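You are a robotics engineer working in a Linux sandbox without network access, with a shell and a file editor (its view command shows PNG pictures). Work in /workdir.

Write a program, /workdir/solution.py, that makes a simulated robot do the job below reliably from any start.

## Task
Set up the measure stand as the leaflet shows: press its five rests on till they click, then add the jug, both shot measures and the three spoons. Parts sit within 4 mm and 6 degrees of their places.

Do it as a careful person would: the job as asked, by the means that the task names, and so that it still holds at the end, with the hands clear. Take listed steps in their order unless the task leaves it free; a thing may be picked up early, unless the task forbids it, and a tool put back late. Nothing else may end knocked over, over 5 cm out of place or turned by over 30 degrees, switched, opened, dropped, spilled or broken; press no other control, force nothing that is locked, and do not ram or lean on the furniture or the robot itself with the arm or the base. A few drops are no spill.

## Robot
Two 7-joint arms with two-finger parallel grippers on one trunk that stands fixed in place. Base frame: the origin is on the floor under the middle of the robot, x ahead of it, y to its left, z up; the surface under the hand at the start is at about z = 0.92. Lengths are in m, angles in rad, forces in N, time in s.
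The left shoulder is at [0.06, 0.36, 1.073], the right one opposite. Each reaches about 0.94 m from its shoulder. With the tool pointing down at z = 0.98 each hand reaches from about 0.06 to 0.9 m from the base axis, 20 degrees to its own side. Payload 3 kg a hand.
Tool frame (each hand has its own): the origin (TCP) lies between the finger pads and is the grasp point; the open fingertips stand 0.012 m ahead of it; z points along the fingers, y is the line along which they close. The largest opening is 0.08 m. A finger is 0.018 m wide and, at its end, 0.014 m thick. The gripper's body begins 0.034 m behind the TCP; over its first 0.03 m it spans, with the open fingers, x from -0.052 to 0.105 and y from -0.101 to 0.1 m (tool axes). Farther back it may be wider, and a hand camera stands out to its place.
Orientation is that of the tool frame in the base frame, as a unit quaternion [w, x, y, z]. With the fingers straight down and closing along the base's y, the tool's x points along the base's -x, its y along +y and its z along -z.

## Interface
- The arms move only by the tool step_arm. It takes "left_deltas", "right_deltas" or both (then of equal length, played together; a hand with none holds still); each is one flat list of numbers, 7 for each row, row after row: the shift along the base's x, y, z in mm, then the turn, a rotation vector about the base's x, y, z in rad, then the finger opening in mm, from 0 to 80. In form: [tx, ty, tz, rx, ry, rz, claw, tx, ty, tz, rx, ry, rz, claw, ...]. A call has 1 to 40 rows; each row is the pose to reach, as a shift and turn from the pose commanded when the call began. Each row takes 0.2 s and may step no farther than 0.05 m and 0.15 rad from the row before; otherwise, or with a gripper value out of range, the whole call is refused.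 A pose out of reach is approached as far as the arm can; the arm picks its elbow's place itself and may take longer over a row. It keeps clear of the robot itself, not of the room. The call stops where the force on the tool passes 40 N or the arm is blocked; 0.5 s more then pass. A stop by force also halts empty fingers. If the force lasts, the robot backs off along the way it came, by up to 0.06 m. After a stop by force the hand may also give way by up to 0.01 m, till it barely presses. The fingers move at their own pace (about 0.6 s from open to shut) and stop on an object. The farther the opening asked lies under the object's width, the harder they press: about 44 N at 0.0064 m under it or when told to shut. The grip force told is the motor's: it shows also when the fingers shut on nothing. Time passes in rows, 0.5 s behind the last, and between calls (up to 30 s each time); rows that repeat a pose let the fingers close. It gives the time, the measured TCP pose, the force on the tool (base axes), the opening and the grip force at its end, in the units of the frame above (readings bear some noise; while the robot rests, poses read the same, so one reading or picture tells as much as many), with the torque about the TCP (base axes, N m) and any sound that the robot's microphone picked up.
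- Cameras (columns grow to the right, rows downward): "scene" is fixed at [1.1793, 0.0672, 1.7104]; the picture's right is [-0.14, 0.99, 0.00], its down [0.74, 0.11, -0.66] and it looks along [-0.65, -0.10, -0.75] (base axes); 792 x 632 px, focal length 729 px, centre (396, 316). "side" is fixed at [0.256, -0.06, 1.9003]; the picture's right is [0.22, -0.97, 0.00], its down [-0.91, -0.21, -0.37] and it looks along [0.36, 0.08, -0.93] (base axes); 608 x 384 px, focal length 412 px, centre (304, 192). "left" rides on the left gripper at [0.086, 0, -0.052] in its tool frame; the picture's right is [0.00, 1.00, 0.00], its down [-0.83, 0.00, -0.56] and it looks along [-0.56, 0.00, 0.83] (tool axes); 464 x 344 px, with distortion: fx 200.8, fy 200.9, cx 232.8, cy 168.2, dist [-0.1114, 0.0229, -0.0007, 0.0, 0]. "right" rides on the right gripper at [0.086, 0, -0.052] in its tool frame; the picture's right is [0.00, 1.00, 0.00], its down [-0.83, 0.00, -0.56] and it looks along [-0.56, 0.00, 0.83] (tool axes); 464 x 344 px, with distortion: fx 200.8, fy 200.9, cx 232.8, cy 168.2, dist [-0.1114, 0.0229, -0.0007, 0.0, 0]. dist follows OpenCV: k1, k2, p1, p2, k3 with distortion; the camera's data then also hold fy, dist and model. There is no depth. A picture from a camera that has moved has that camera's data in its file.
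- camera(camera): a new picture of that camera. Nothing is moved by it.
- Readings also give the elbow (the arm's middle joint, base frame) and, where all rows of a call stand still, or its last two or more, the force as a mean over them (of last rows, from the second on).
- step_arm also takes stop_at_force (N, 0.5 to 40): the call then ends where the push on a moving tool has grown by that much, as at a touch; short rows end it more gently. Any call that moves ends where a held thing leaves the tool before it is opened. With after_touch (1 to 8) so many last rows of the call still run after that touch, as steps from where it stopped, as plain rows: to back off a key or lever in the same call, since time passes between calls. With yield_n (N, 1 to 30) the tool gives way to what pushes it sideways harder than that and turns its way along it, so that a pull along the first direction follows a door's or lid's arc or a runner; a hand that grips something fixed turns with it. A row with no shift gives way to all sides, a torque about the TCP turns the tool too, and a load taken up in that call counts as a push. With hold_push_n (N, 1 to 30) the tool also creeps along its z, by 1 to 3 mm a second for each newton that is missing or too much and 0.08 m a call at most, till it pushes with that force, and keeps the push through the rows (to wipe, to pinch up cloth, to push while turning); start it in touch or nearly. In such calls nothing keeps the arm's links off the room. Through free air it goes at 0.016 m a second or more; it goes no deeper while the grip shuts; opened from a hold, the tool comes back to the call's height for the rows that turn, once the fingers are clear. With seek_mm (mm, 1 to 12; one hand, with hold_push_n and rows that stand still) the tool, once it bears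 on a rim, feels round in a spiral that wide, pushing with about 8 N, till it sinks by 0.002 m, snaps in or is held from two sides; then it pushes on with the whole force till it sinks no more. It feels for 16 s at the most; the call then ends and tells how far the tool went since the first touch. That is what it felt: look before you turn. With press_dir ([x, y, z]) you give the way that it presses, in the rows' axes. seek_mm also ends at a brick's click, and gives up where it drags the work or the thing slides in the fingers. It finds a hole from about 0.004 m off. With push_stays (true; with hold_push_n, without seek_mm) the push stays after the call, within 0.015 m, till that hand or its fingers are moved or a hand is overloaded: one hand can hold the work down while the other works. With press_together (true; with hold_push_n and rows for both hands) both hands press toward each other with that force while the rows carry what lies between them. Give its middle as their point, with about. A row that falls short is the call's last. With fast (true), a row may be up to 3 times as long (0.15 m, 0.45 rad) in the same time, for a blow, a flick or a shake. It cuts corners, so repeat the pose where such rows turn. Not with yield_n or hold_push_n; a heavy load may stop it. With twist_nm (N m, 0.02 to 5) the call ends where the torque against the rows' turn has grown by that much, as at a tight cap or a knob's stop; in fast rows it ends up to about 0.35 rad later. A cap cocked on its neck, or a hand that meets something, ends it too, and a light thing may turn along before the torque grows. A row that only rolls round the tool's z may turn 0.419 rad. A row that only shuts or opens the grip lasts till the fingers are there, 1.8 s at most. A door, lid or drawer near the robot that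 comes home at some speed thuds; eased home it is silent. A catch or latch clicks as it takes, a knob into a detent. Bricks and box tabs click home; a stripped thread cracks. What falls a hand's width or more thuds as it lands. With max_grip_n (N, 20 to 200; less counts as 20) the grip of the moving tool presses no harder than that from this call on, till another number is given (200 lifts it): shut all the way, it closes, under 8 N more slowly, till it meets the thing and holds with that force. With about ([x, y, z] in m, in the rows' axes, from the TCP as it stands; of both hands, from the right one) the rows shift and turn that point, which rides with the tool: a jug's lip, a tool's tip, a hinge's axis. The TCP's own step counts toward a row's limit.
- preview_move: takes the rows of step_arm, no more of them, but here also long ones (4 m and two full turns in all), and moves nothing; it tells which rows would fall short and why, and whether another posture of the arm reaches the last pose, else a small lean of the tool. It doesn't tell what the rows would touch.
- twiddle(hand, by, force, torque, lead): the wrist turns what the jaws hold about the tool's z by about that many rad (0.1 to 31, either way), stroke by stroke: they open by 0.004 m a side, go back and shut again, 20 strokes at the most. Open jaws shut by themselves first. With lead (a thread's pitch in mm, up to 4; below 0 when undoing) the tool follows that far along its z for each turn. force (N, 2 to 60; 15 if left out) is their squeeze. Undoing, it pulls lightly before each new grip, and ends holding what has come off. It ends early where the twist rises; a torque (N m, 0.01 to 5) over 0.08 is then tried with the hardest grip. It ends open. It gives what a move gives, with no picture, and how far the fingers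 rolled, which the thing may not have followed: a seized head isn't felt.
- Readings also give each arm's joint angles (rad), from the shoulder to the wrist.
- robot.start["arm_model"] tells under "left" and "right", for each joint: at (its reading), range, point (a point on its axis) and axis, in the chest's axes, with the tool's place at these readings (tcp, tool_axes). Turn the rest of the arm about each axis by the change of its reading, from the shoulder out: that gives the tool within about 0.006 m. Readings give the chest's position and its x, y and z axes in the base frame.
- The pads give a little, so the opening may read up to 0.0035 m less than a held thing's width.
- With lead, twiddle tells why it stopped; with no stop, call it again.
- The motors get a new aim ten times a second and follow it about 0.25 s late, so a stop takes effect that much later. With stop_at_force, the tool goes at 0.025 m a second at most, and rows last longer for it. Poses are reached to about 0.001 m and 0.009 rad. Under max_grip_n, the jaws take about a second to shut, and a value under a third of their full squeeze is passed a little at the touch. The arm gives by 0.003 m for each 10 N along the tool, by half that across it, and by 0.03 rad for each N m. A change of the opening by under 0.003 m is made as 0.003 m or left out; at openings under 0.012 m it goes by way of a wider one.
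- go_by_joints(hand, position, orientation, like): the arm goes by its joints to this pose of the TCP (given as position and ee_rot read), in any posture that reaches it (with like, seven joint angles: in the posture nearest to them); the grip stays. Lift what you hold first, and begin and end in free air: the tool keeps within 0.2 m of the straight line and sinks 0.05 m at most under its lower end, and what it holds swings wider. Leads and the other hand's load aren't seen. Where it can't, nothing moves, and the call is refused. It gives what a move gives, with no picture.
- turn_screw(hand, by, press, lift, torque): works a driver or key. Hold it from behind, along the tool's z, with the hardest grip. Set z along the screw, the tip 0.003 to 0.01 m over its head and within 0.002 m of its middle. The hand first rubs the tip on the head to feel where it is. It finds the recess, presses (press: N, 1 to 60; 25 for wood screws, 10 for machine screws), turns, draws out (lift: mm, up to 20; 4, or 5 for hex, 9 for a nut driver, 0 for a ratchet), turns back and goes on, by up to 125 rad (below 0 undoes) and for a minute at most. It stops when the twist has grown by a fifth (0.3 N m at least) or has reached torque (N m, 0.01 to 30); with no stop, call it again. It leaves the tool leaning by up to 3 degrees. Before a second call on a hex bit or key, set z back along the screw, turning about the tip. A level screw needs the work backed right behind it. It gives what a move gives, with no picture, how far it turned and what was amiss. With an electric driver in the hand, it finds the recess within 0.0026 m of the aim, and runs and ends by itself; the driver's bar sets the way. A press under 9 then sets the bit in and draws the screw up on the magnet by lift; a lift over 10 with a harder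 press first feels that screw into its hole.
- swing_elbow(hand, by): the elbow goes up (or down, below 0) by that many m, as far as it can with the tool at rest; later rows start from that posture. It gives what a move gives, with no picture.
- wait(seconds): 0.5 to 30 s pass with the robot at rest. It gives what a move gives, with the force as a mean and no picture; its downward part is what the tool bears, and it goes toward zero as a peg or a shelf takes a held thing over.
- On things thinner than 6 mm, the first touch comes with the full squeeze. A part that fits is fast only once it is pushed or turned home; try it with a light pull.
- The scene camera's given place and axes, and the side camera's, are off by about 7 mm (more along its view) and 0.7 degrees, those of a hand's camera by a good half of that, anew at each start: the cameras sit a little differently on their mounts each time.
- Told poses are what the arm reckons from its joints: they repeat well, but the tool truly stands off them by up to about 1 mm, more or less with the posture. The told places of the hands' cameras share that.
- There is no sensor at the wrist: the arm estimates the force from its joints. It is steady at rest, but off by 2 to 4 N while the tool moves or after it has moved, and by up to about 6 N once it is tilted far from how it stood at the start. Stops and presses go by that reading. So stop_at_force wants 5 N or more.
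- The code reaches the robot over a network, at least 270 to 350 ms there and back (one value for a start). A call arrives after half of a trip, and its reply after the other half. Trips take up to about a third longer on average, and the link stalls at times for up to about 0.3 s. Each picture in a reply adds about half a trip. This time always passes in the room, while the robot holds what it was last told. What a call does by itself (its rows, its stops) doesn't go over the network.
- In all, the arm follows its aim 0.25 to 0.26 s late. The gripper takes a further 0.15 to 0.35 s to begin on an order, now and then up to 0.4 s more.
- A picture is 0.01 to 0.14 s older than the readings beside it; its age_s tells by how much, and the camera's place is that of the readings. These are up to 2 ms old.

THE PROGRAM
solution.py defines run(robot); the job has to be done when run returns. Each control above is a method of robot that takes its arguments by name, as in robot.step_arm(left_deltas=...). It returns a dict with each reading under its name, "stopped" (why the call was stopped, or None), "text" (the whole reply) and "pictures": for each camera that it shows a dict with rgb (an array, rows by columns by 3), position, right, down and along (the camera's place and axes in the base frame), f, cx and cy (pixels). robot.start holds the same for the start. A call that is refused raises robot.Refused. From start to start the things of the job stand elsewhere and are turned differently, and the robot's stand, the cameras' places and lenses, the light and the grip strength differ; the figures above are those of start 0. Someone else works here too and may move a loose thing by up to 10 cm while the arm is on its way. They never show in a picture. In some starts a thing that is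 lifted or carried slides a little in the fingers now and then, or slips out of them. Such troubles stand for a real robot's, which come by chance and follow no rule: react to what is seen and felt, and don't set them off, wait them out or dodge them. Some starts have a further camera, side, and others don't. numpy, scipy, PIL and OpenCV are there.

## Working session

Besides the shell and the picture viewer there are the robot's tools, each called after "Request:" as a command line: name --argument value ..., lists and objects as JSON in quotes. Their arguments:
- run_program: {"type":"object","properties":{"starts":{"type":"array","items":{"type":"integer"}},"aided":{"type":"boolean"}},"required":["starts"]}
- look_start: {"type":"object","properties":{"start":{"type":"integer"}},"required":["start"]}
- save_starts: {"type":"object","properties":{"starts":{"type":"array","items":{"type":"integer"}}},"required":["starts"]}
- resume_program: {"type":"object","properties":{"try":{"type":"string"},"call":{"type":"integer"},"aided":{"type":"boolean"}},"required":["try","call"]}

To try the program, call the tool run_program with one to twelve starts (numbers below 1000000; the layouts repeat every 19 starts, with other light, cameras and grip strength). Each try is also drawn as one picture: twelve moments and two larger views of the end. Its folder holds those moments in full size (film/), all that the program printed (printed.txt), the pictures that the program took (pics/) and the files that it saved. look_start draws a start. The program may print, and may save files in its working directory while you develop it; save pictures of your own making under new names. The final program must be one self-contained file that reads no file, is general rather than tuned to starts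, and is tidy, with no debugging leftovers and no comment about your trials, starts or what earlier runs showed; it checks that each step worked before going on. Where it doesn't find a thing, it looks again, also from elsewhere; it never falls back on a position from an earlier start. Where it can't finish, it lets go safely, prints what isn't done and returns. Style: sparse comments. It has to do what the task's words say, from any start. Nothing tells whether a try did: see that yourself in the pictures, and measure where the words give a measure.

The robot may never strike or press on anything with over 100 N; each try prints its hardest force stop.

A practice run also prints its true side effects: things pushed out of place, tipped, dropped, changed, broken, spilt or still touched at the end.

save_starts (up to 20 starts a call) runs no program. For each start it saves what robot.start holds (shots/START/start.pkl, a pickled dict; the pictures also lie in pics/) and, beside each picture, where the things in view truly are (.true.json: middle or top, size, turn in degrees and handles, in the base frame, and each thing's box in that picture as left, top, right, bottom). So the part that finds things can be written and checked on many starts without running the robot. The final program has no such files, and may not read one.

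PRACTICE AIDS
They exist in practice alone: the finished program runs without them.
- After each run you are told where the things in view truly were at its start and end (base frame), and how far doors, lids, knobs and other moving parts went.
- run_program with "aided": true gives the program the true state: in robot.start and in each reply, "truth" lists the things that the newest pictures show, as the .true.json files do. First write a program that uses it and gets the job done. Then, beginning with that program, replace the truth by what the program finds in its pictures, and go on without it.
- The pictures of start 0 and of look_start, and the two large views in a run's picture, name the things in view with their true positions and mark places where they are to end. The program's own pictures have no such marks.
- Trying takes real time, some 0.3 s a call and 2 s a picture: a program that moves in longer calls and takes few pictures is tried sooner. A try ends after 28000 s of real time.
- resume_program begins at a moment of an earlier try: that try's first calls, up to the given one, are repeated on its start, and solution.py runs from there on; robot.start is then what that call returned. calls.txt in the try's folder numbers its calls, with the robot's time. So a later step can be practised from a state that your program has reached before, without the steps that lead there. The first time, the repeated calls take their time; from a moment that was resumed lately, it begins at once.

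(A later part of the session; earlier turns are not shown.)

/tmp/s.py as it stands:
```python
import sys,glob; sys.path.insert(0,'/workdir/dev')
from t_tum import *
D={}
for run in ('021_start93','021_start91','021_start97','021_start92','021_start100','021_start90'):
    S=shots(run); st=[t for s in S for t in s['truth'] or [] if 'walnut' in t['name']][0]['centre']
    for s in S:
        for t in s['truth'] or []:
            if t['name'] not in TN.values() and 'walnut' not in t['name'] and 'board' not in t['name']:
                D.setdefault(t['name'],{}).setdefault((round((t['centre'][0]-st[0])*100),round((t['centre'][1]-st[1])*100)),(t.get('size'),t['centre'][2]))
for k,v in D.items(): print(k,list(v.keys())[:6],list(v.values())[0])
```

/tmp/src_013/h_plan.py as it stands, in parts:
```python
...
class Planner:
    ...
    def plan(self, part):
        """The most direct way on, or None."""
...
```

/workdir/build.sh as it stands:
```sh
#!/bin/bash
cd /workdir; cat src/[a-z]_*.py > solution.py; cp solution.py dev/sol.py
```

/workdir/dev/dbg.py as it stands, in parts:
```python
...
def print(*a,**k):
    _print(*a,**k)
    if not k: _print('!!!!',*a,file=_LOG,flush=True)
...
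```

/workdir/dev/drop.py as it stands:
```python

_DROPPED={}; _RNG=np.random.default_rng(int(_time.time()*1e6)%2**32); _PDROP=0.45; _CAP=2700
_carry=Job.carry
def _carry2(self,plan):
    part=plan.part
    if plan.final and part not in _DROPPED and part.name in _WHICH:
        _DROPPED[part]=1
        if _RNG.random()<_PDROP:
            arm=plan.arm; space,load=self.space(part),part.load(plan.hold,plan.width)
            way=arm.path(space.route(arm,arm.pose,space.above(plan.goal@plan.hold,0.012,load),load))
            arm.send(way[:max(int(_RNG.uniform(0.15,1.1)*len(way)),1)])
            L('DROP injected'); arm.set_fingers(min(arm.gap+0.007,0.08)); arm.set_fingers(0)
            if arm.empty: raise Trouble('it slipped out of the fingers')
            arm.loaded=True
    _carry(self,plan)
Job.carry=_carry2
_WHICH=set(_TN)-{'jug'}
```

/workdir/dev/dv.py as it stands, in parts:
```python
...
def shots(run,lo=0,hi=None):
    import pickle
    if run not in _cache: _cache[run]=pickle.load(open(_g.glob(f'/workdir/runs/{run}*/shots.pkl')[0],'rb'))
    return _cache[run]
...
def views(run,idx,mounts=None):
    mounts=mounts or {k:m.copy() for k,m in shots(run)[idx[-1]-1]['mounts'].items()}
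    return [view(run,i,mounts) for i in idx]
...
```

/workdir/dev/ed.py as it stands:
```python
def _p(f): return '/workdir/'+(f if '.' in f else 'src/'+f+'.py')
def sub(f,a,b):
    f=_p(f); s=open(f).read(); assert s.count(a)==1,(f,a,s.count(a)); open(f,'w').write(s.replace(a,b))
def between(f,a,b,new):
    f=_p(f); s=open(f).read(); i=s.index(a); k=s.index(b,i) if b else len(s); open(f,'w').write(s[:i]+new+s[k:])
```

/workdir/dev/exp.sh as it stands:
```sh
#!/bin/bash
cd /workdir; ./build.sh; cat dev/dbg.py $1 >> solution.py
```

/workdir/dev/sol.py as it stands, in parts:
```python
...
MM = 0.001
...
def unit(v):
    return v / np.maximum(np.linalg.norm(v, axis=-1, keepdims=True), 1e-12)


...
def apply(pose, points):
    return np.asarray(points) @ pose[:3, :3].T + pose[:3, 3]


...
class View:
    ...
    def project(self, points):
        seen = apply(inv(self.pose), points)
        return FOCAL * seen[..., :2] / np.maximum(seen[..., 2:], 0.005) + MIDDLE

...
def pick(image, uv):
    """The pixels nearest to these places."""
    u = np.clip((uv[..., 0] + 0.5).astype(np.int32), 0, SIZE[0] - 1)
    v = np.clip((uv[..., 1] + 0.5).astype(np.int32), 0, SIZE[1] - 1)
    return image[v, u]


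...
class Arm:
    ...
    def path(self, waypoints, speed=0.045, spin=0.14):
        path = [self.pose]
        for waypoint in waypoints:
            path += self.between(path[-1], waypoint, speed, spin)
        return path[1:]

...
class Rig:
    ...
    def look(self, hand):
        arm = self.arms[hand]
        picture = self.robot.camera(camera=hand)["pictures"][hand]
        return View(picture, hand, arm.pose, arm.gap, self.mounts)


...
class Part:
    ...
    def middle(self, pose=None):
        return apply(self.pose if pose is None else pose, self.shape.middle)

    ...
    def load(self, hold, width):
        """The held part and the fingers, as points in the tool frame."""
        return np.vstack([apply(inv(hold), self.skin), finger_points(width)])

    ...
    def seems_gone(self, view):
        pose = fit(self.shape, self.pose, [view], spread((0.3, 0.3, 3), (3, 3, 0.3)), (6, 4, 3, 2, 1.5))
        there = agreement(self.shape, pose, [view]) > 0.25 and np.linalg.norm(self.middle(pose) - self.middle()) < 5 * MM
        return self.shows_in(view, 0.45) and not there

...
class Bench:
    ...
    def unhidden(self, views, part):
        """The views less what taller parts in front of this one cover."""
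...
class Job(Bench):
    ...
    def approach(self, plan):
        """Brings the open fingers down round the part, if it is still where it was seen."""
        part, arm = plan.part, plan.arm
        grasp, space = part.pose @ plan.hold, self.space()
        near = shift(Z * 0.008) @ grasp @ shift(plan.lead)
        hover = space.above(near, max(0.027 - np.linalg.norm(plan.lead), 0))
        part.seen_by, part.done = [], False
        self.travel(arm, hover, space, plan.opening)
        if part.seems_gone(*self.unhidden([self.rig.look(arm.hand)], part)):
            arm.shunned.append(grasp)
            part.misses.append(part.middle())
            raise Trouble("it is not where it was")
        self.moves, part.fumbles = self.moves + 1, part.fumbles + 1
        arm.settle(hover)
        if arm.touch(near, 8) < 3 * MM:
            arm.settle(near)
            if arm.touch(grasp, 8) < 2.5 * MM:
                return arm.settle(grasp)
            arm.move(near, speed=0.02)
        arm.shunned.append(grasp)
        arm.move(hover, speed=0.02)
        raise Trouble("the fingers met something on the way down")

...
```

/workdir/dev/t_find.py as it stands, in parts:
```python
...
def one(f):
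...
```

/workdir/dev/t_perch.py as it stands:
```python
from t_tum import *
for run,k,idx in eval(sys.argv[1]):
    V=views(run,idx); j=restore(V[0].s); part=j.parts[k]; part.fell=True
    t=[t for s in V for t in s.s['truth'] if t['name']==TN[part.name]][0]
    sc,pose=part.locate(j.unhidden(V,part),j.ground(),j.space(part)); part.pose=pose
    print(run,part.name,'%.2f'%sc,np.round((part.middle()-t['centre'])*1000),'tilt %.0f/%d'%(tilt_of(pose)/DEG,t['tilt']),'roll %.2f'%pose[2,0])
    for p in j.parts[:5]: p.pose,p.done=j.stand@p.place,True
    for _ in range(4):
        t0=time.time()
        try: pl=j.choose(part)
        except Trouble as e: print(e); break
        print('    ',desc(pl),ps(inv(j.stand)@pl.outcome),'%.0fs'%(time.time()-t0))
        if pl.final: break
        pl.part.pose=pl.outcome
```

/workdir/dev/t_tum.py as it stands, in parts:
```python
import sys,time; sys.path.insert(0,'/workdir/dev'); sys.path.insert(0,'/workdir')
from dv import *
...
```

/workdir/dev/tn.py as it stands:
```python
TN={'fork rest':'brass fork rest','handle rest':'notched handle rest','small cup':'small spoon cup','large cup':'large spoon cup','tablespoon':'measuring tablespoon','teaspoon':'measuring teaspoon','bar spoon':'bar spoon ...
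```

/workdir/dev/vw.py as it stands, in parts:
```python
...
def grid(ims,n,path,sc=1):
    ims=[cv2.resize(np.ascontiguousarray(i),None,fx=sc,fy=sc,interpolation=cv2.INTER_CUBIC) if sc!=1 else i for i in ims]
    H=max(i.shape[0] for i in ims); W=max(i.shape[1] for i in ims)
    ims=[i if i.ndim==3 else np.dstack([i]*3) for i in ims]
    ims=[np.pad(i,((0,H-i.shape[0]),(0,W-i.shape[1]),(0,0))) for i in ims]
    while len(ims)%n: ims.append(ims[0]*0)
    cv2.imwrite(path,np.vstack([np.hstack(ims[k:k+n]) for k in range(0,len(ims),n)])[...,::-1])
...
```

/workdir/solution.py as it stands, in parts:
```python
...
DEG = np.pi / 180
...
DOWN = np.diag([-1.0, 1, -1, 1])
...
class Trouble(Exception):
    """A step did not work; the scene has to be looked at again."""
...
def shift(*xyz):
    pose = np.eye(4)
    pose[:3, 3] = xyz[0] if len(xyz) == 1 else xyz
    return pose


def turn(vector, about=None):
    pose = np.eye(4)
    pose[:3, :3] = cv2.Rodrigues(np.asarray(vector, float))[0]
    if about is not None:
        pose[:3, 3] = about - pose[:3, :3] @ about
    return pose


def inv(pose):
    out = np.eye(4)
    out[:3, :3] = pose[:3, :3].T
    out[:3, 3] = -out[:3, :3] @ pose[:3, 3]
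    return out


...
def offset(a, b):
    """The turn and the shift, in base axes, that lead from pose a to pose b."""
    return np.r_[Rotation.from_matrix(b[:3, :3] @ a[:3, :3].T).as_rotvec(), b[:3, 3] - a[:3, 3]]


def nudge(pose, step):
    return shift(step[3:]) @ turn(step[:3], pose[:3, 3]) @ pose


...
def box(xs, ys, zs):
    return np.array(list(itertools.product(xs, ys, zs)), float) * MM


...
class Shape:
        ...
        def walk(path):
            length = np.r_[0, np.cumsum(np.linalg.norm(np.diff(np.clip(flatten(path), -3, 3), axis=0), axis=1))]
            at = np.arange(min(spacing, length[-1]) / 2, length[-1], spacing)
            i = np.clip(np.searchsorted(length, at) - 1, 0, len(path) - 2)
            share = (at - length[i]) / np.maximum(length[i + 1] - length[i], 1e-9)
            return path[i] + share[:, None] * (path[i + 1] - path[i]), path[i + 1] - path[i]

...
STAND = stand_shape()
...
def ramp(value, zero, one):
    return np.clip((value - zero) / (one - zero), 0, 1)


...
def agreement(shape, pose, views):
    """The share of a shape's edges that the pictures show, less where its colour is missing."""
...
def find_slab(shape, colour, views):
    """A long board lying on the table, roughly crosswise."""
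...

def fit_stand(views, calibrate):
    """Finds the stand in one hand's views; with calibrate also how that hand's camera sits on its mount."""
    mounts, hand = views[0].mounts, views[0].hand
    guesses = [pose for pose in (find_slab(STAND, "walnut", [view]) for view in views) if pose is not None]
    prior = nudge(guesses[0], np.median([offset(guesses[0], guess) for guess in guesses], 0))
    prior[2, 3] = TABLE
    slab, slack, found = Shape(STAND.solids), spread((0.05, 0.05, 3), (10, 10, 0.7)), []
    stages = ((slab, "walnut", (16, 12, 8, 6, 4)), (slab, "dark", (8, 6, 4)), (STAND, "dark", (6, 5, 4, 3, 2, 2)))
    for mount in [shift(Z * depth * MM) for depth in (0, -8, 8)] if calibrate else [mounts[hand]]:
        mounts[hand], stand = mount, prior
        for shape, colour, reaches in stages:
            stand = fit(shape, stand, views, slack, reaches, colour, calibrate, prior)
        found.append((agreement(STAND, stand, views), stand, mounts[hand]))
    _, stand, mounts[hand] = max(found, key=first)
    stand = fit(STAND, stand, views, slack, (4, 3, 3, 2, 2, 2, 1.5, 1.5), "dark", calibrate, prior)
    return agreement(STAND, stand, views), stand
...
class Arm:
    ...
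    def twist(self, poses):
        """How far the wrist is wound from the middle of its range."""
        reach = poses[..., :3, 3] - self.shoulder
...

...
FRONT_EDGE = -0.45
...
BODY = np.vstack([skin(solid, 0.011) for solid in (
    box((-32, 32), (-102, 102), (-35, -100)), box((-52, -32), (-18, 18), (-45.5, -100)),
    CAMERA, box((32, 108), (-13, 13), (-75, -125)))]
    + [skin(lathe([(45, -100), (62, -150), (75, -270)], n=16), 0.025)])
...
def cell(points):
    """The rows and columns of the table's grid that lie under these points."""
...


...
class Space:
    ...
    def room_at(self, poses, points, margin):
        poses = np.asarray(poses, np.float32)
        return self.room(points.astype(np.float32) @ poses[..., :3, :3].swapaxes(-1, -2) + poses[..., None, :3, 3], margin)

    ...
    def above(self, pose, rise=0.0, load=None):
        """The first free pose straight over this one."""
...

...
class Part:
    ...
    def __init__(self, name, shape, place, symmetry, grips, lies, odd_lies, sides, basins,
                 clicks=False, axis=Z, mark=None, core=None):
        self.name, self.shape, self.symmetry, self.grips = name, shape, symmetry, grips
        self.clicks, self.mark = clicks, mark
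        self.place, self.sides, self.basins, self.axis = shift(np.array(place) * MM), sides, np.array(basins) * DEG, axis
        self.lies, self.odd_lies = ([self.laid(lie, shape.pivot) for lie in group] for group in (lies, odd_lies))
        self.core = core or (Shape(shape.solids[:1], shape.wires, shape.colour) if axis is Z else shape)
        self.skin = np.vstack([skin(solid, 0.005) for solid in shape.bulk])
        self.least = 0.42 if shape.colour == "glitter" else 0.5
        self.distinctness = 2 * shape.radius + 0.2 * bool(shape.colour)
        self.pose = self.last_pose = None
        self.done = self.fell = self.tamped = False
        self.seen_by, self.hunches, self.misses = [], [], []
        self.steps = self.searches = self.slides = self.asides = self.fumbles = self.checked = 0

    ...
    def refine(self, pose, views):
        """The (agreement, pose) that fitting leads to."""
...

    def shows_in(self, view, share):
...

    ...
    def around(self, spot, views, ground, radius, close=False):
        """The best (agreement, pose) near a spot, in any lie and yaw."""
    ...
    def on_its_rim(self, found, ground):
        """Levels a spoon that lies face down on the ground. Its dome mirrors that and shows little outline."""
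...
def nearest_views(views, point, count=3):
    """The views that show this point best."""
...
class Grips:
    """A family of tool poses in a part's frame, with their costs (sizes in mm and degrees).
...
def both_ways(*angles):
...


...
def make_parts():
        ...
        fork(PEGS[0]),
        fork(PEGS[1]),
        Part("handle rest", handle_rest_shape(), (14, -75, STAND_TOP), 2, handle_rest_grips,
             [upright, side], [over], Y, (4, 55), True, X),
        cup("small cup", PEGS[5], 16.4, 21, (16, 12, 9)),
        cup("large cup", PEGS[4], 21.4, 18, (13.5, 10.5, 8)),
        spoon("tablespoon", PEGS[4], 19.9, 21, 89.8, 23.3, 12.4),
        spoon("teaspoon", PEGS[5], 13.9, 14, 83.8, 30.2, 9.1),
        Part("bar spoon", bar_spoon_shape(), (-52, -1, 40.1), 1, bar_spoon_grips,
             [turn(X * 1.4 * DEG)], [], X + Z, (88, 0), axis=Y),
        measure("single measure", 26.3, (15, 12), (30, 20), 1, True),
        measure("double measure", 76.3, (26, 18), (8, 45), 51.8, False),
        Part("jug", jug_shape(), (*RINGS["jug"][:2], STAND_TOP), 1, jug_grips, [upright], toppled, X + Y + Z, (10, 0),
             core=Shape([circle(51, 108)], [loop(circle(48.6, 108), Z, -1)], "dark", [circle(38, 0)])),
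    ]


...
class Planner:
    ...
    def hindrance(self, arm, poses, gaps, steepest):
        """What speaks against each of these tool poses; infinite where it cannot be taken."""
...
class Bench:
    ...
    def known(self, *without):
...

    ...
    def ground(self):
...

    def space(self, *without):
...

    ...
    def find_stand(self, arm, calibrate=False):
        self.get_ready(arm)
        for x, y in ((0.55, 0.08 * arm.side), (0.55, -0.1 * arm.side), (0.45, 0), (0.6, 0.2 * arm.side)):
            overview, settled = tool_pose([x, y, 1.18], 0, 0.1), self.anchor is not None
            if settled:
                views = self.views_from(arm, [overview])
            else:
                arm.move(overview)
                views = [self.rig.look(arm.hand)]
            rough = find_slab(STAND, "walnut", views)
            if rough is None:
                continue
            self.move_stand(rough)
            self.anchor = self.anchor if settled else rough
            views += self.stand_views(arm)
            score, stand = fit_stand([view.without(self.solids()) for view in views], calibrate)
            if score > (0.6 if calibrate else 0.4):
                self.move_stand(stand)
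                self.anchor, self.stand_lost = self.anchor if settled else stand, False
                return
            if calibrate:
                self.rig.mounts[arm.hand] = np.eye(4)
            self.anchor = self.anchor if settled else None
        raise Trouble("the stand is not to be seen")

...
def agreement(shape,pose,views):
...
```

View /workdir/v/a.png

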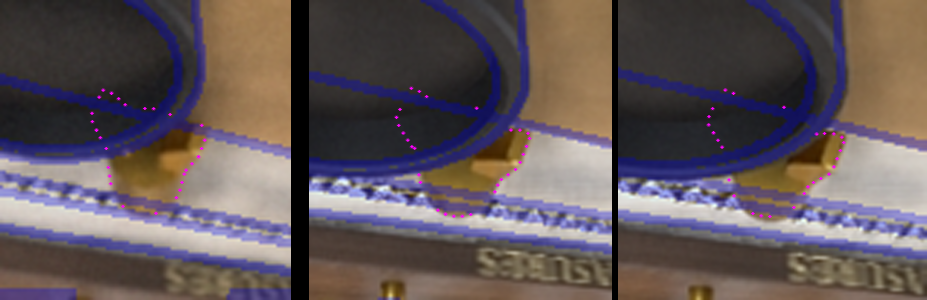

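```bash
cd /workdir && cat > /tmp/e4.py <<'EOF'
import sys; sys.path.insert(0,'/workdir/dev')
from ed import *
sub('j_job','''        if part.seems_gone(*self.unhidden([self.rig.look(arm.hand)], part)):
''','''        confirmed = any(np.linalg.norm(spot - part.middle()) < 4 * MM for spot in part.misses)
        if not confirmed and part.seems_gone(*self.unhidden([self.rig.look(arm.hand)], part)):
''')
EOF
python3 /tmp/e4.py; ls v | head -50; python3 - <<'EOF'
import json
d=json.load(open('/workdir/start0/pics/000_side.json')); print(d.keys())
import glob
for f in glob.glob('/workdir/shots/0/pics/*.true.json')[:1]:
    t=json.load(open(f)); print(type(t), (t if isinstance(t,list) else list(t.items()))[:2])
EOF
```

```text
a.png
b.png
boards.png
scenes0.png
scenes1.png
scenes2.png
scenes3.png
scenes4.png
sides.png
dict_keys(['position', 'right', 'down', 'along', 'f', 'cx', 'cy', 'age_s'])
<class 'dict'> [('time_s', 0.0), ('things', [{'name': 'walnut measure stand', 'centre': [0.736, -0.148, 0.931], 'size': [0.33, 0.135, 0.022], 'yaw': -90.0, 'tilt': 0, 'foot_top_z': [0.92, 0.942], 'box': [314, 134, 449, 208]}, {'name': 'measuring jug', 'centre': [0.591, 0.293, 0.974], 'size': [0.149, 0.099, 0.108], 'yaw': 142.0, 'tilt': 0, 'foot_top_z': [0.92, 1.028]}, {'name': 'double shot measure', 'centre': [0.568, -0.073, 0.958], 'size': [0.037, 0.037, 0.076], 'yaw': -113.0, 'tilt': 0, 'foot_top_z': [0.92, 0.996], 'box': [332, 208, 350, 232]}, {'name': 'single shot measure', 'centre': [0.815, 0.148, 0.933], 'size': [0.037, 0.037, 0.026], 'yaw': 16.0, 'tilt': 0, 'foot_top_z': [0.92, 0.946], 'box': [271, 112, 286, 129]}, {'name': 'measuring tablespoon', 'centre': [0.7, 0.096, 0.925], 'size': [0.111, 0.039, 0.021], 'yaw': -81.0, 'tilt': 12, 'foot_top_z': [0.903, 0.946], 'box': [288, 154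, 307, 169]}, {'name': 'measuring teaspoon', 'centre': [0.592, 0.125, 0.923], 'size': [0.099, 0.027, 0.015], 'yaw': -103.0, 'tilt': 9, 'foot_top_z': [0.908, 0.938], 'box': [262, 194, 282, 208]}, {'name': 'bar spoon', 'centre': [0.624, -0.171, 0.932], 'size': [0.274, 0.028, 0.026], 'yaw': -90.0, 'tilt': 0, 'foot_top_z': [0.918, 0.946], 'box': [328, 195, 439, 228]}, {'name': 'brass fork rest', 'centre': [0.566, -0.15, 0.947], 'size': [0.017, 0.021, 0.038], 'yaw': -93.0, 'tilt': 0, 'foot_top_z': [0.928, 0.966], 'box': [367, 223, 376, 235]}, {'name': 'brass fork rest', 'centre': [0.564, -0.195, 0.947], 'size': [0.017, 0.021, 0.038], 'yaw': -93.0, 'tilt': 0, 'foot_top_z': [0.928, 0.966], 'box': [385, 228, 394, 240]}, {'name': 'large spoon cup', 'centre': [0.561, -0.25, 0.937], 'size': [0.043, 0.043, 0.018], 'yaw': -93.0, 'tilt': 0, 'foot_top_z': [0.928, 0.946], 'box': [402, 233, 422, 252]}, {'name': 'small spoon cup', 'centre': [0.558, -0.31, 0.939], 'size': [0.033, 0.033, 0.021], 'yaw': -93.0, 'tilt': 0, 'foot_top_z': [0.928, 0.949], 'box': [429, 241, 446, 257]}, {'name': 'notched handle rest', 'centre': [0.584, -0.377, 0.935], 'size': [0.014, 0.084, 0.034], 'yaw': -3.0, 'tilt': 90, 'foot_top_z': [0.92, 0.949]}, {'name': 'narrow parts board', 'centre': [0.56, -0.285, 0.926], 'size': [0.31, 0.05, 0.012], 'yaw': -93.0, 'tilt': 0, 'foot_top_z': [0.92, 0.932], 'box': [360, 221, 462, 268]}, {'name': 'ice tongs', 'centre': [0.608, -0.565, 0.931], 'size': [0.184, 0.031, 0.022], 'yaw': -87.0, 'tilt': 0, 'foot_top_z': [0.92, 0.942], 'handles': [[0.599, -0.552, 0.931]]}, {'name': 'cocktail strainer', 'centre': [0.744, -0.439, 0.927], 'size': [0.166, 0.11, 0.015], 'yaw': -82.0, 'tilt': 0, 'foot_top_z': [0.919, 0.934], 'box': [463, 172, 515, 192]}, {'name': 'shaker lid', 'centre': [0.935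, -0.465, 1.07], 'size': [0.093, 0.091, 0.056], 'yaw': -90.0, 'tilt': 0, 'foot_top_z': [1.042, 1.098], 'box': [513, 81, 558, 122]}])]
```

```bash
cd /workdir && export OMP_NUM_THREADS=1 && cat > /tmp/lf.py <<'EOF'
import sys; sys.path.insert(0,'/workdir/dev')
from t_tum import *
import pickle,glob
best=[]
R=0.25e-3
us=np.arange(0.02,-0.21,-R); vs=np.arange(0.115,0.0,-R)
n=np.array([0.51,0,1])/np.hypot(0.51,1)
P=np.array([0.0795,0,0])+us[None,:,None]*Y+vs[:,None,None]*n
for run in ('024_start113','024_start117','024_start120','024_start121'):
    S=pickle.load(open('/workdir/runs/%s/shots.pkl'%run,'rb'))
    for i,s in enumerate(S):
        if s['stand'] is None or i<14: continue
        c=apply(s['stand'],[0.11,-0.1,0.06]); d=np.linalg.norm(np.array(s['position'])-c)
        if d<0.17 and unit(c-s['position'])@s['along']>0.8:
            v=views(run,[i+1])[0]; uv=v.project(apply(s['stand'],P[200:430:8,200:880:8]))
            cl=pick(v.clear,uv).mean()
            if cl>0.9: best.append((d,run,i,cl))
best.sort(); print(best[:6])
ims=[]
for d,run,i,cl in best[:2]:
    v=views(run,[i+1])[0]; uv=v.project(apply(v.s['stand'],P)).astype(np.float32)
    ims.append((np.clip(cv2.remap(v.rgb,uv[...,0],uv[...,1],cv2.INTER_CUBIC)*0.85,0,1)*255).astype('uint8'))
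cv2.imwrite('/workdir/v/a.png',np.vstack(ims)[...,::-1])
EOF
python3 /tmp/lf.py; ls runs | grep 002; ls runs/002*/pics | head -20
```

```text
[(np.float64(0.1400314037982924), '024_start120', 68, np.float64(0.908316430020284)), (np.float64(0.1404788426900405), '024_start121', 91, np.float64(0.920892494929006)), (np.float64(0.14362395467794709), '024_start117', 61, np.float64(0.9529411764705882))]
002_start0
000_left.json
000_left.png
000_right.json
000_right.png
000_scene.json
000_scene.png
000_side.json
000_side.png
004_right.json
004_right.png
006_right.json
006_right.png
008_right.json
008_right.png
011_right.json
011_right.png
013_right.json
013_right.png
016_right.json
016_right.png
```

View /workdir/v/a.png

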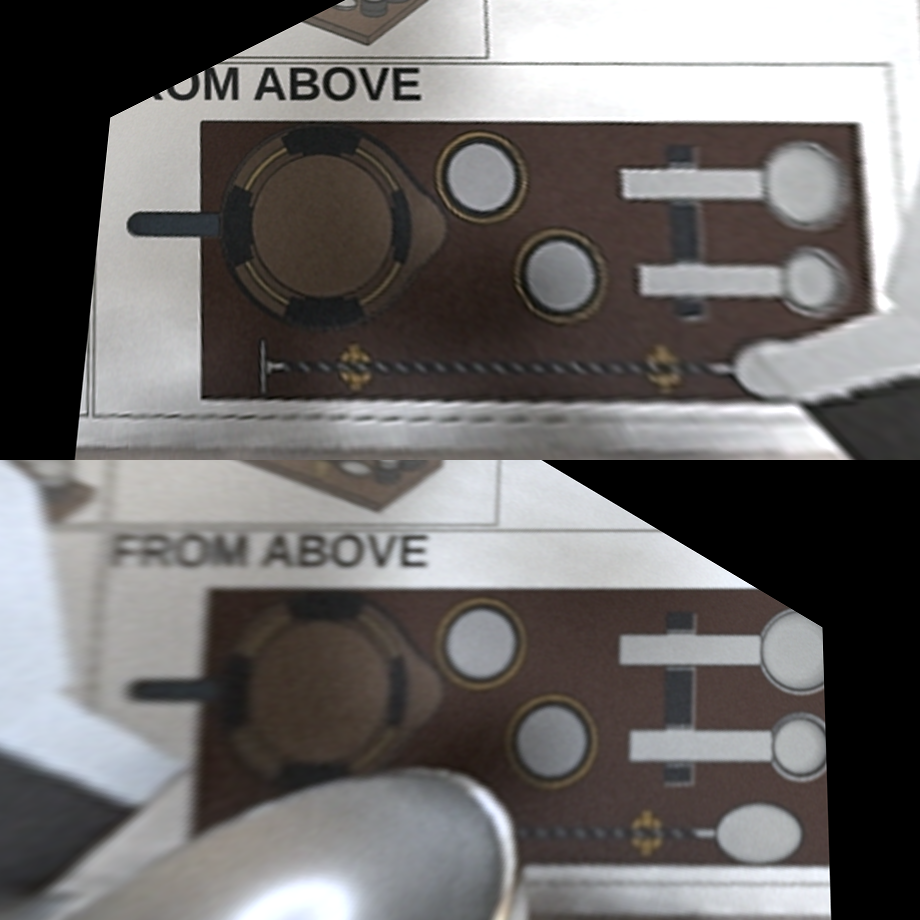

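```bash
cd /workdir && cat > /tmp/e5.py <<'EOF'
import sys; sys.path.insert(0,'/workdir/dev')
from ed import *
sub('g_parts','(-52, -1, 40.1)','(-52, -0.5, 40.1)')
sub('d_find','def fit_stand(views, calibrate):','def fit_stand(rough, views, calibrate):')
sub('d_find','''    guesses = [pose for pose in (find_slab(STAND, "walnut", [view]) for view in views) if pose is not None]
    prior = nudge(guesses[0], np.median([offset(guesses[0], guess) for guess in guesses], 0))
''','''    guesses = [rough, *(find_slab(STAND, "walnut", [view]) for view in views[1:])]
    prior = nudge(rough, np.median([offset(rough, guess) for guess in guesses if guess is not None], 0))
''')
sub('i_bench','fit_stand([view','fit_stand(rough, [view')
EOF
python3 /tmp/e5.py && ./build.sh && python3 - <<'EOF'
import ast,re,collections
s=open('/workdir/solution.py').read(); t=ast.parse(s)
defs=[n.name for n in ast.walk(t) if isinstance(n,(ast.FunctionDef,ast.ClassDef))]+[x.id for n in t.body if isinstance(n,ast.Assign) for tg in n.targets for x in ast.walk(tg) if isinstance(x,ast.Name)]
print('unused:',[d for d in set(defs) if len(re.findall(r'\b'+d+r'\b',s))<2 and not d.startswith('__')])
for f in ast.walk(t):
    if isinstance(f,ast.FunctionDef):
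        st={x.id for x in ast.walk(f) if isinstance(x,ast.Name) and isinstance(x.ctx,ast.Store)}|{a.arg for a in f.args.args}
        ld={x.id for x in ast.walk(f) if isinstance(x,ast.Name) and isinstance(x.ctx,ast.Load)}
        u=st-ld-{'_','self'}
        if u: print(f.name,u)
at=collections.Counter((x.attr,type(x.ctx).__name__) for x in ast.walk(t) if isinstance(x,ast.Attribute))
print('attrs never read',[a for (a,c) in at if c=='Store' and (a,'Load') not in at])
L=s.split('\n'); print(len(L),'lines; >120:',sum(len(l)>120 for l in L))
for f in 'a_geom b_shapes c_vision d_find e_arm f_space g_parts h_plan i_bench j_job'.split():
    for i,l in enumerate(open('/workdir/src/%s.py'%f)):
        if len(l)>121: print(f[0],i+1,len(l)-1,l.strip())
EOF
```

```text
unused: ['run']
attrs never read []
2145 lines; >120: 29
b 65 123 np.vstack([box((-9, 9), (half + 7, half + 15), (-4,)), box((-10.5, 10.5), (half + 8, half + 26.5), (-28,))]),
d 40 124 best = np.maximum(best, cv2.filter2D(field[..., 0], -1, kernel.real) + cv2.filter2D(field[..., 1], -1, kernel.imag))
f 85 123 return self.room(points.astype(np.float32) @ poses[..., :3, :3].swapaxes(-1, -2) + poses[..., None, :3, 3], margin)
f 91 122 return poses[..., 2, 3] - np.minimum(self.room_at(poses, BODY, 7) - 0.016, self.room_at(poses, points, 5) - spare)
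g 39 121 self.place, self.sides, self.basins, self.axis = shift(np.array(place) * MM), sides, np.array(basins) * DEG, axis
g 117 121 there = agreement(self.shape, pose, [view]) > 0.25 and np.linalg.norm(self.middle(pose) - self.middle()) < 5 * MM
g 129 122 slides = np.array([down * a + np.cross(closing, down) * b for a in range(-2, 5, 2) for b in range(-4, 5, 2)]) * MM
g 226 127 return one[0] - 0.2 * ramp(space.room(points, 1), 0.004, 0.012) - 0.2 * ramp(-ground.room(points, 0), 0.004, 0.012)
g 228 129 twins = [found, self.refine(found[1] @ turn(Y * np.pi, self.shape.pivot if self.symmetry else self.shape.middle), views)]
g 247 121 return [self.on_its_rim(self.around(seed, nearest_views(views, seed), ground, radius), ground) for seed in seeds]
g 351 141 found.append(Grips([(point, Z, X) for point in handle[3:]], 14.6, 26, (8, 6, 4.5, 3.3), both_ways(40, 47), cost=-2, exact=False))
g 362 129 found += [Grips([((0, along, 0), -top, np.cross(Y, top))], 3.6, 18, (7, 4.5), (0,), both_ways(0, 15), abs(along) / 15, False)
g 364 126 return found + [Grips([((0, 135.8, 0) + top * 12.8, -top, Y)], 2, 14, (8.5,), both_ways(15, 28, 35), cost=2, exact=False)]
g 369 128 wall = [turn(Z * flat * np.pi / 7) @ shift(47.2, 0, 108) @ turn(Y * 6.5 * DEG) for flat in (-2, -1, 0, 1, 2, 5, 6, 7, 8, 9)]
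g 397 121 return Part(name, shape, (*peg, height), 1, spoon_grips(radius, depth), [turn(-X * dip * DEG)], [over, *on_edge],
h 61 122 lead=grips.lead @ grips.poses[i][:3, :3]) for i in free[part.clear_of_palm(grips.poses[free])]]
h 79 125 costs = plan.cost + extra + self.hindrance(plan.arm, goals @ plan.hold, (plan.width, plan.opening), steepest)
h 83 127 found[kind] = dataclasses.replace(plan, cost=costs[i], goal=goals[i], outcome=outcomes[i], final=final)
h 101 121 spots = apply(self.stand, [(x, y, 0) for x in np.arange(-0.36, -0.1, 0.02) for y in np.arange(-0.3, 0.45, 0.02)])
h 102 124 room = np.minimum(free[cell(spots)], apply(inv(self.stand), spots)[:, 0] - FRONT_EDGE) - min(part.shape.radius, 0.1)
h 177 122 caught = [np.mean(self.space.room((points + way * d)[:, None], 0) < -0.003) for d in (0, 0.006, 0.015, 0.025)]
h 199 122 cost = penalty + abs(arm.twist(start)) / 4 + 50 * abs(aside) + 60 * opening - 200 * min(overlap, 0.01)
h 225 126 for step, onward in ((self.stand_ups, self.finals), (self.lay_downs, self.stand_ups), (self.perches, self.stand_ups)):
i 36 122 tops = [part.shape.corners[:, 2].max() / MM for part in self.parts if part.last_pose is not None or part.searches]
i 80 123 poses = [space.above(shift(point) @ turn(Z * yaw) @ turn(Y * pitch) @ shift(sight) @ DOWN) for sight in sights]
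i 102 121 outlines = [(STAND, self.stand), (BOARD, self.board), *((other.shape, other.pose) for other in self.known(part))]
i 171 121 poses = [self.vantage(arm, spot, [(0.02, 0, 0.19)], 0.15) for spot in spots if self.nearest_arm(spot) is arm]
i 190 125 ranked = [(score + part.distinctness, score, part, pose) for part in missing for score, pose in sightings[part.name]]
j 290 128 raise Trouble(f"the {part.name} " + ("is not to be found" if part.pose is None else "will not go in its place"))
```

```bash
cd /workdir && export OMP_NUM_THREADS=1 && cp -r src /tmp/src_before && cat > /tmp/e6.py <<'EOF'
import sys; sys.path.insert(0,'/workdir/dev')
from ed import *
def brk(f,at,indent,ctx):
    """break line ctx before the text `at`"""
    assert ctx.count(at)==1,(ctx,at)
    i=ctx.index(at); sub(f,ctx,ctx[:i].rstrip()+'\n'+' '*indent+ctx[i:])
brk('b_shapes','box((-10.5',25,'(-4,)), box((-10.5, 10.5), (half + 8')
sub('d_find','''        best = np.maximum(best, cv2.filter2D(field[..., 0], -1, kernel.real) + cv2.filter2D(field[..., 1], -1, kernel.imag))
''','''        match = cv2.filter2D(field[..., 0], -1, kernel.real) + cv2.filter2D(field[..., 1], -1, kernel.imag)
        best = np.maximum(best, match)
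''')
sub('f_space','''        poses = np.asarray(poses, np.float32)
        return self.room(points.astype(np.float32) @ poses''','''        poses, points = np.asarray(poses, np.float32), points.astype(np.float32)
        return self.room(points @ poses''')
sub('f_space','''        return poses[..., 2, 3] - np.minimum(self.room_at(poses, BODY, 7) - 0.016, self.room_at(poses, points, 5) - spare)
''','''        room = np.minimum(self.room_at(poses, BODY, 7) - 0.016, self.room_at(poses, points, 5) - spare)
        return poses[..., 2, 3] - room
''')
sub('g_parts','''        self.clicks, self.mark = clicks, mark
        self.place, self.sides, self.basins, self.axis = shift(np.array(place) * MM), sides, np.array(basins) * DEG, axis
''','''        self.clicks, self.axis, self.mark = clicks, axis, mark
        self.place, self.sides, self.basins = shift(np.array(place) * MM), sides, np.array(basins) * DEG
''')
sub('g_parts','''        there = agreement(self.shape, pose, [view]) > 0.25 and np.linalg.norm(self.middle(pose) - self.middle()) < 5 * MM
        return self.shows_in(view, 0.45) and not there
''','''        gone = np.linalg.norm(self.middle(pose) - self.middle())
        return self.shows_in(view, 0.45) and (agreement(self.shape, pose, [view]) < 0.25 or gone > 5 * MM)
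''')
sub('g_parts','''        slides = np.array([down * a + np.cross(closing, down) * b for a in range(-2, 5, 2) for b in range(-4, 5, 2)]) * MM
''','''        aside = np.cross(closing, down)
        slides = np.array([down * a + aside * b for a in range(-2, 5, 2) for b in range(-4, 5, 2)]) * MM
''')
sub('g_parts','''            return one[0] - 0.2 * ramp(space.room(points, 1), 0.004, 0.012) - 0.2 * ramp(-ground.room(points, 0), 0.004, 0.012)

        twins = [found, self.refine(found[1] @ turn(Y * np.pi, self.shape.pivot if self.symmetry else self.shape.middle), views)]
''','''            floating, sunk = space.room(points, 1), -ground.room(points, 0)
            return one[0] - 0.2 * (ramp(floating, 0.004, 0.012) + ramp(sunk, 0.004, 0.012))

        upturn = turn(Y * np.pi, self.shape.pivot if self.symmetry else self.shape.middle)
        twins = [found, self.refine(found[1] @ upturn, views)]
''')
sub('g_parts','''        return [self.on_its_rim(self.around(seed, nearest_views(views, seed), ground, radius), ground) for seed in seeds]
''','''        found = [self.around(seed, nearest_views(views, seed), ground, radius) for seed in seeds]
        return [self.on_its_rim(one, ground) for one in found]
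''')
brk('g_parts','both_ways(40',31,'(8, 6, 4.5, 3.3), both_ways(40, 47)')
brk('g_parts','abs(along)',20,'both_ways(0, 15), abs(along) / 15, False)')
sub('g_parts','''abs(along) / 15, False)
              for along''','''abs(along) / 15, False) for along''')
sub('g_parts','''    return found + [Grips([((0, 135.8, 0) + top * 12.8, -top, Y)], 2, 14, (8.5,), both_ways(15, 28, 35), cost=2, exact=False)]
''','''    end = ((0, 135.8, 0) + top * 12.8, -top, Y)
    return found + [Grips([end], 2, 14, (8.5,), both_ways(15, 28, 35), cost=2, exact=False)]
''')
brk('g_parts','for flat',12,'6.5 * DEG) for flat in')
brk('g_parts','[over, *on_edge]',20,'dip * DEG)], [over, *on_edge],')
sub('g_parts','''[over, *on_edge],
                    Z, (88, 0)''','''[over, *on_edge], Z, (88, 0)''')
brk('h_plan','for i in free',22,'[:3, :3]) for i in free[part')
sub('h_plan','''                costs = plan.cost + extra + self.hindrance(plan.arm, goals @ plan.hold, (plan.width, plan.opening), steepest)
''','''                hindrance = self.hindrance(plan.arm, goals @ plan.hold, (plan.width, plan.opening), steepest)
                costs = plan.cost + extra + hindrance
''')
brk('h_plan','outcome=outcomes',58,'goal=goals[i], outcome=outcomes[i]')
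sub('h_plan','''        spots = apply(self.stand, [(x, y, 0) for x in np.arange(-0.36, -0.1, 0.02) for y in np.arange(-0.3, 0.45, 0.02)])
        room = np.minimum(free[cell(spots)], apply(inv(self.stand), spots)[:, 0] - FRONT_EDGE) - min(part.shape.radius, 0.1)
''','''        grid = np.array([(x, y, 0) for x in np.arange(-0.36, -0.1, 0.02) for y in np.arange(-0.3, 0.45, 0.02)])
        spots = apply(self.stand, grid)
        room = np.minimum(free[cell(spots)], grid[:, 0] - FRONT_EDGE) - min(part.shape.radius, 0.1)
''')
brk('h_plan','for d in',22,'< -0.003) for d in (0, 0.006')
sub('h_plan','''                    cost = penalty + abs(arm.twist(start)) / 4 + 50 * abs(aside) + 60 * opening - 200 * min(overlap, 0.01)
''','''                    cost = penalty + abs(arm.twist(start)) / 4 + 50 * abs(aside) + 60 * opening
                    cost -= 200 * min(overlap, 0.01)
''')
brk('h_plan','(self.perches',29,'self.stand_ups), (self.perches, self')
sub('i_bench','''        tops = [part.shape.corners[:, 2].max() / MM for part in self.parts if part.last_pose is not None or part.searches]
''','''        missing = [part for part in self.parts if part.last_pose is not None or part.searches]
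        tops = [part.shape.corners[:, 2].max() / MM for part in missing]
''')
sub('i_bench','''            poses = [space.above(shift(point) @ turn(Z * yaw) @ turn(Y * pitch) @ shift(sight) @ DOWN) for sight in sights]
''','''            frame = shift(point) @ turn(Z * yaw) @ turn(Y * pitch)
            poses = [space.above(frame @ shift(sight) @ DOWN) for sight in sights]
''')
sub('i_bench','*((other.shape, other.pose) for other in self.known(part))]','*((one.shape, one.pose) for one in self.known(part))]')
brk('i_bench','for spot in spots',21,'0.15) for spot in spots if')
brk('i_bench','for part in missing',18,'part, pose) for part in missing for score')
sub('j_job','''                raise Trouble(f"the {part.name} " + ("is not to be found" if part.pose is None else "will not go in its place"))
''','''                reason = "is not to be found" if part.pose is None else "will not go in its place"
                raise Trouble(f"the {part.name} {reason}")
''')
EOF
python3 /tmp/e6.py && ./build.sh && awk 'length>120' solution.py; python3 dev/t_perch.py "[('022_start103',6,[163,164,165]),('022_start109',6,[140,141,142]),('021_start92',5,[176,177,178])]"
```

```text
022_start103 teaspoon 0.71 [ 1.  1. -0.] tilt 9/9 roll -0.03
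     DRAGr(0.5) [-103.2  -18.8    0.9] yaw 1.1 tilt 9.4 13s
     teaspoon Fr(2.2 w14 l3>6 r0) [  -9.8 -135.    30.2] yaw 0.0 tilt 0.0 0s
022_start109 teaspoon 0.73 [-0. -0.  0.] tilt 9/9 roll 0.04
     teaspoon Fr(1.6 w14 l4>11 r0) [  -9.8 -135.    30.2] yaw 0.0 tilt 0.0 0s
021_start92 tablespoon 0.64 [-2.  2.  0.] tilt 71/71 roll -0.94
     tablespoon Ml(14.8 w1 l29>25 r70) [-312.8   24.3    0.4] yaw 11.4 tilt 12.4 2s
     tablespoon Fr(5.5 w14 l13>24 r7) [  37.3 -135.    23.3] yaw 0.0 tilt 0.0 1s
```

```bash
cd /workdir && dev/exp.sh dev/drop.py && python3 -c "import ast;ast.parse(open('solution.py').read())"
```

```text
(no output)
```

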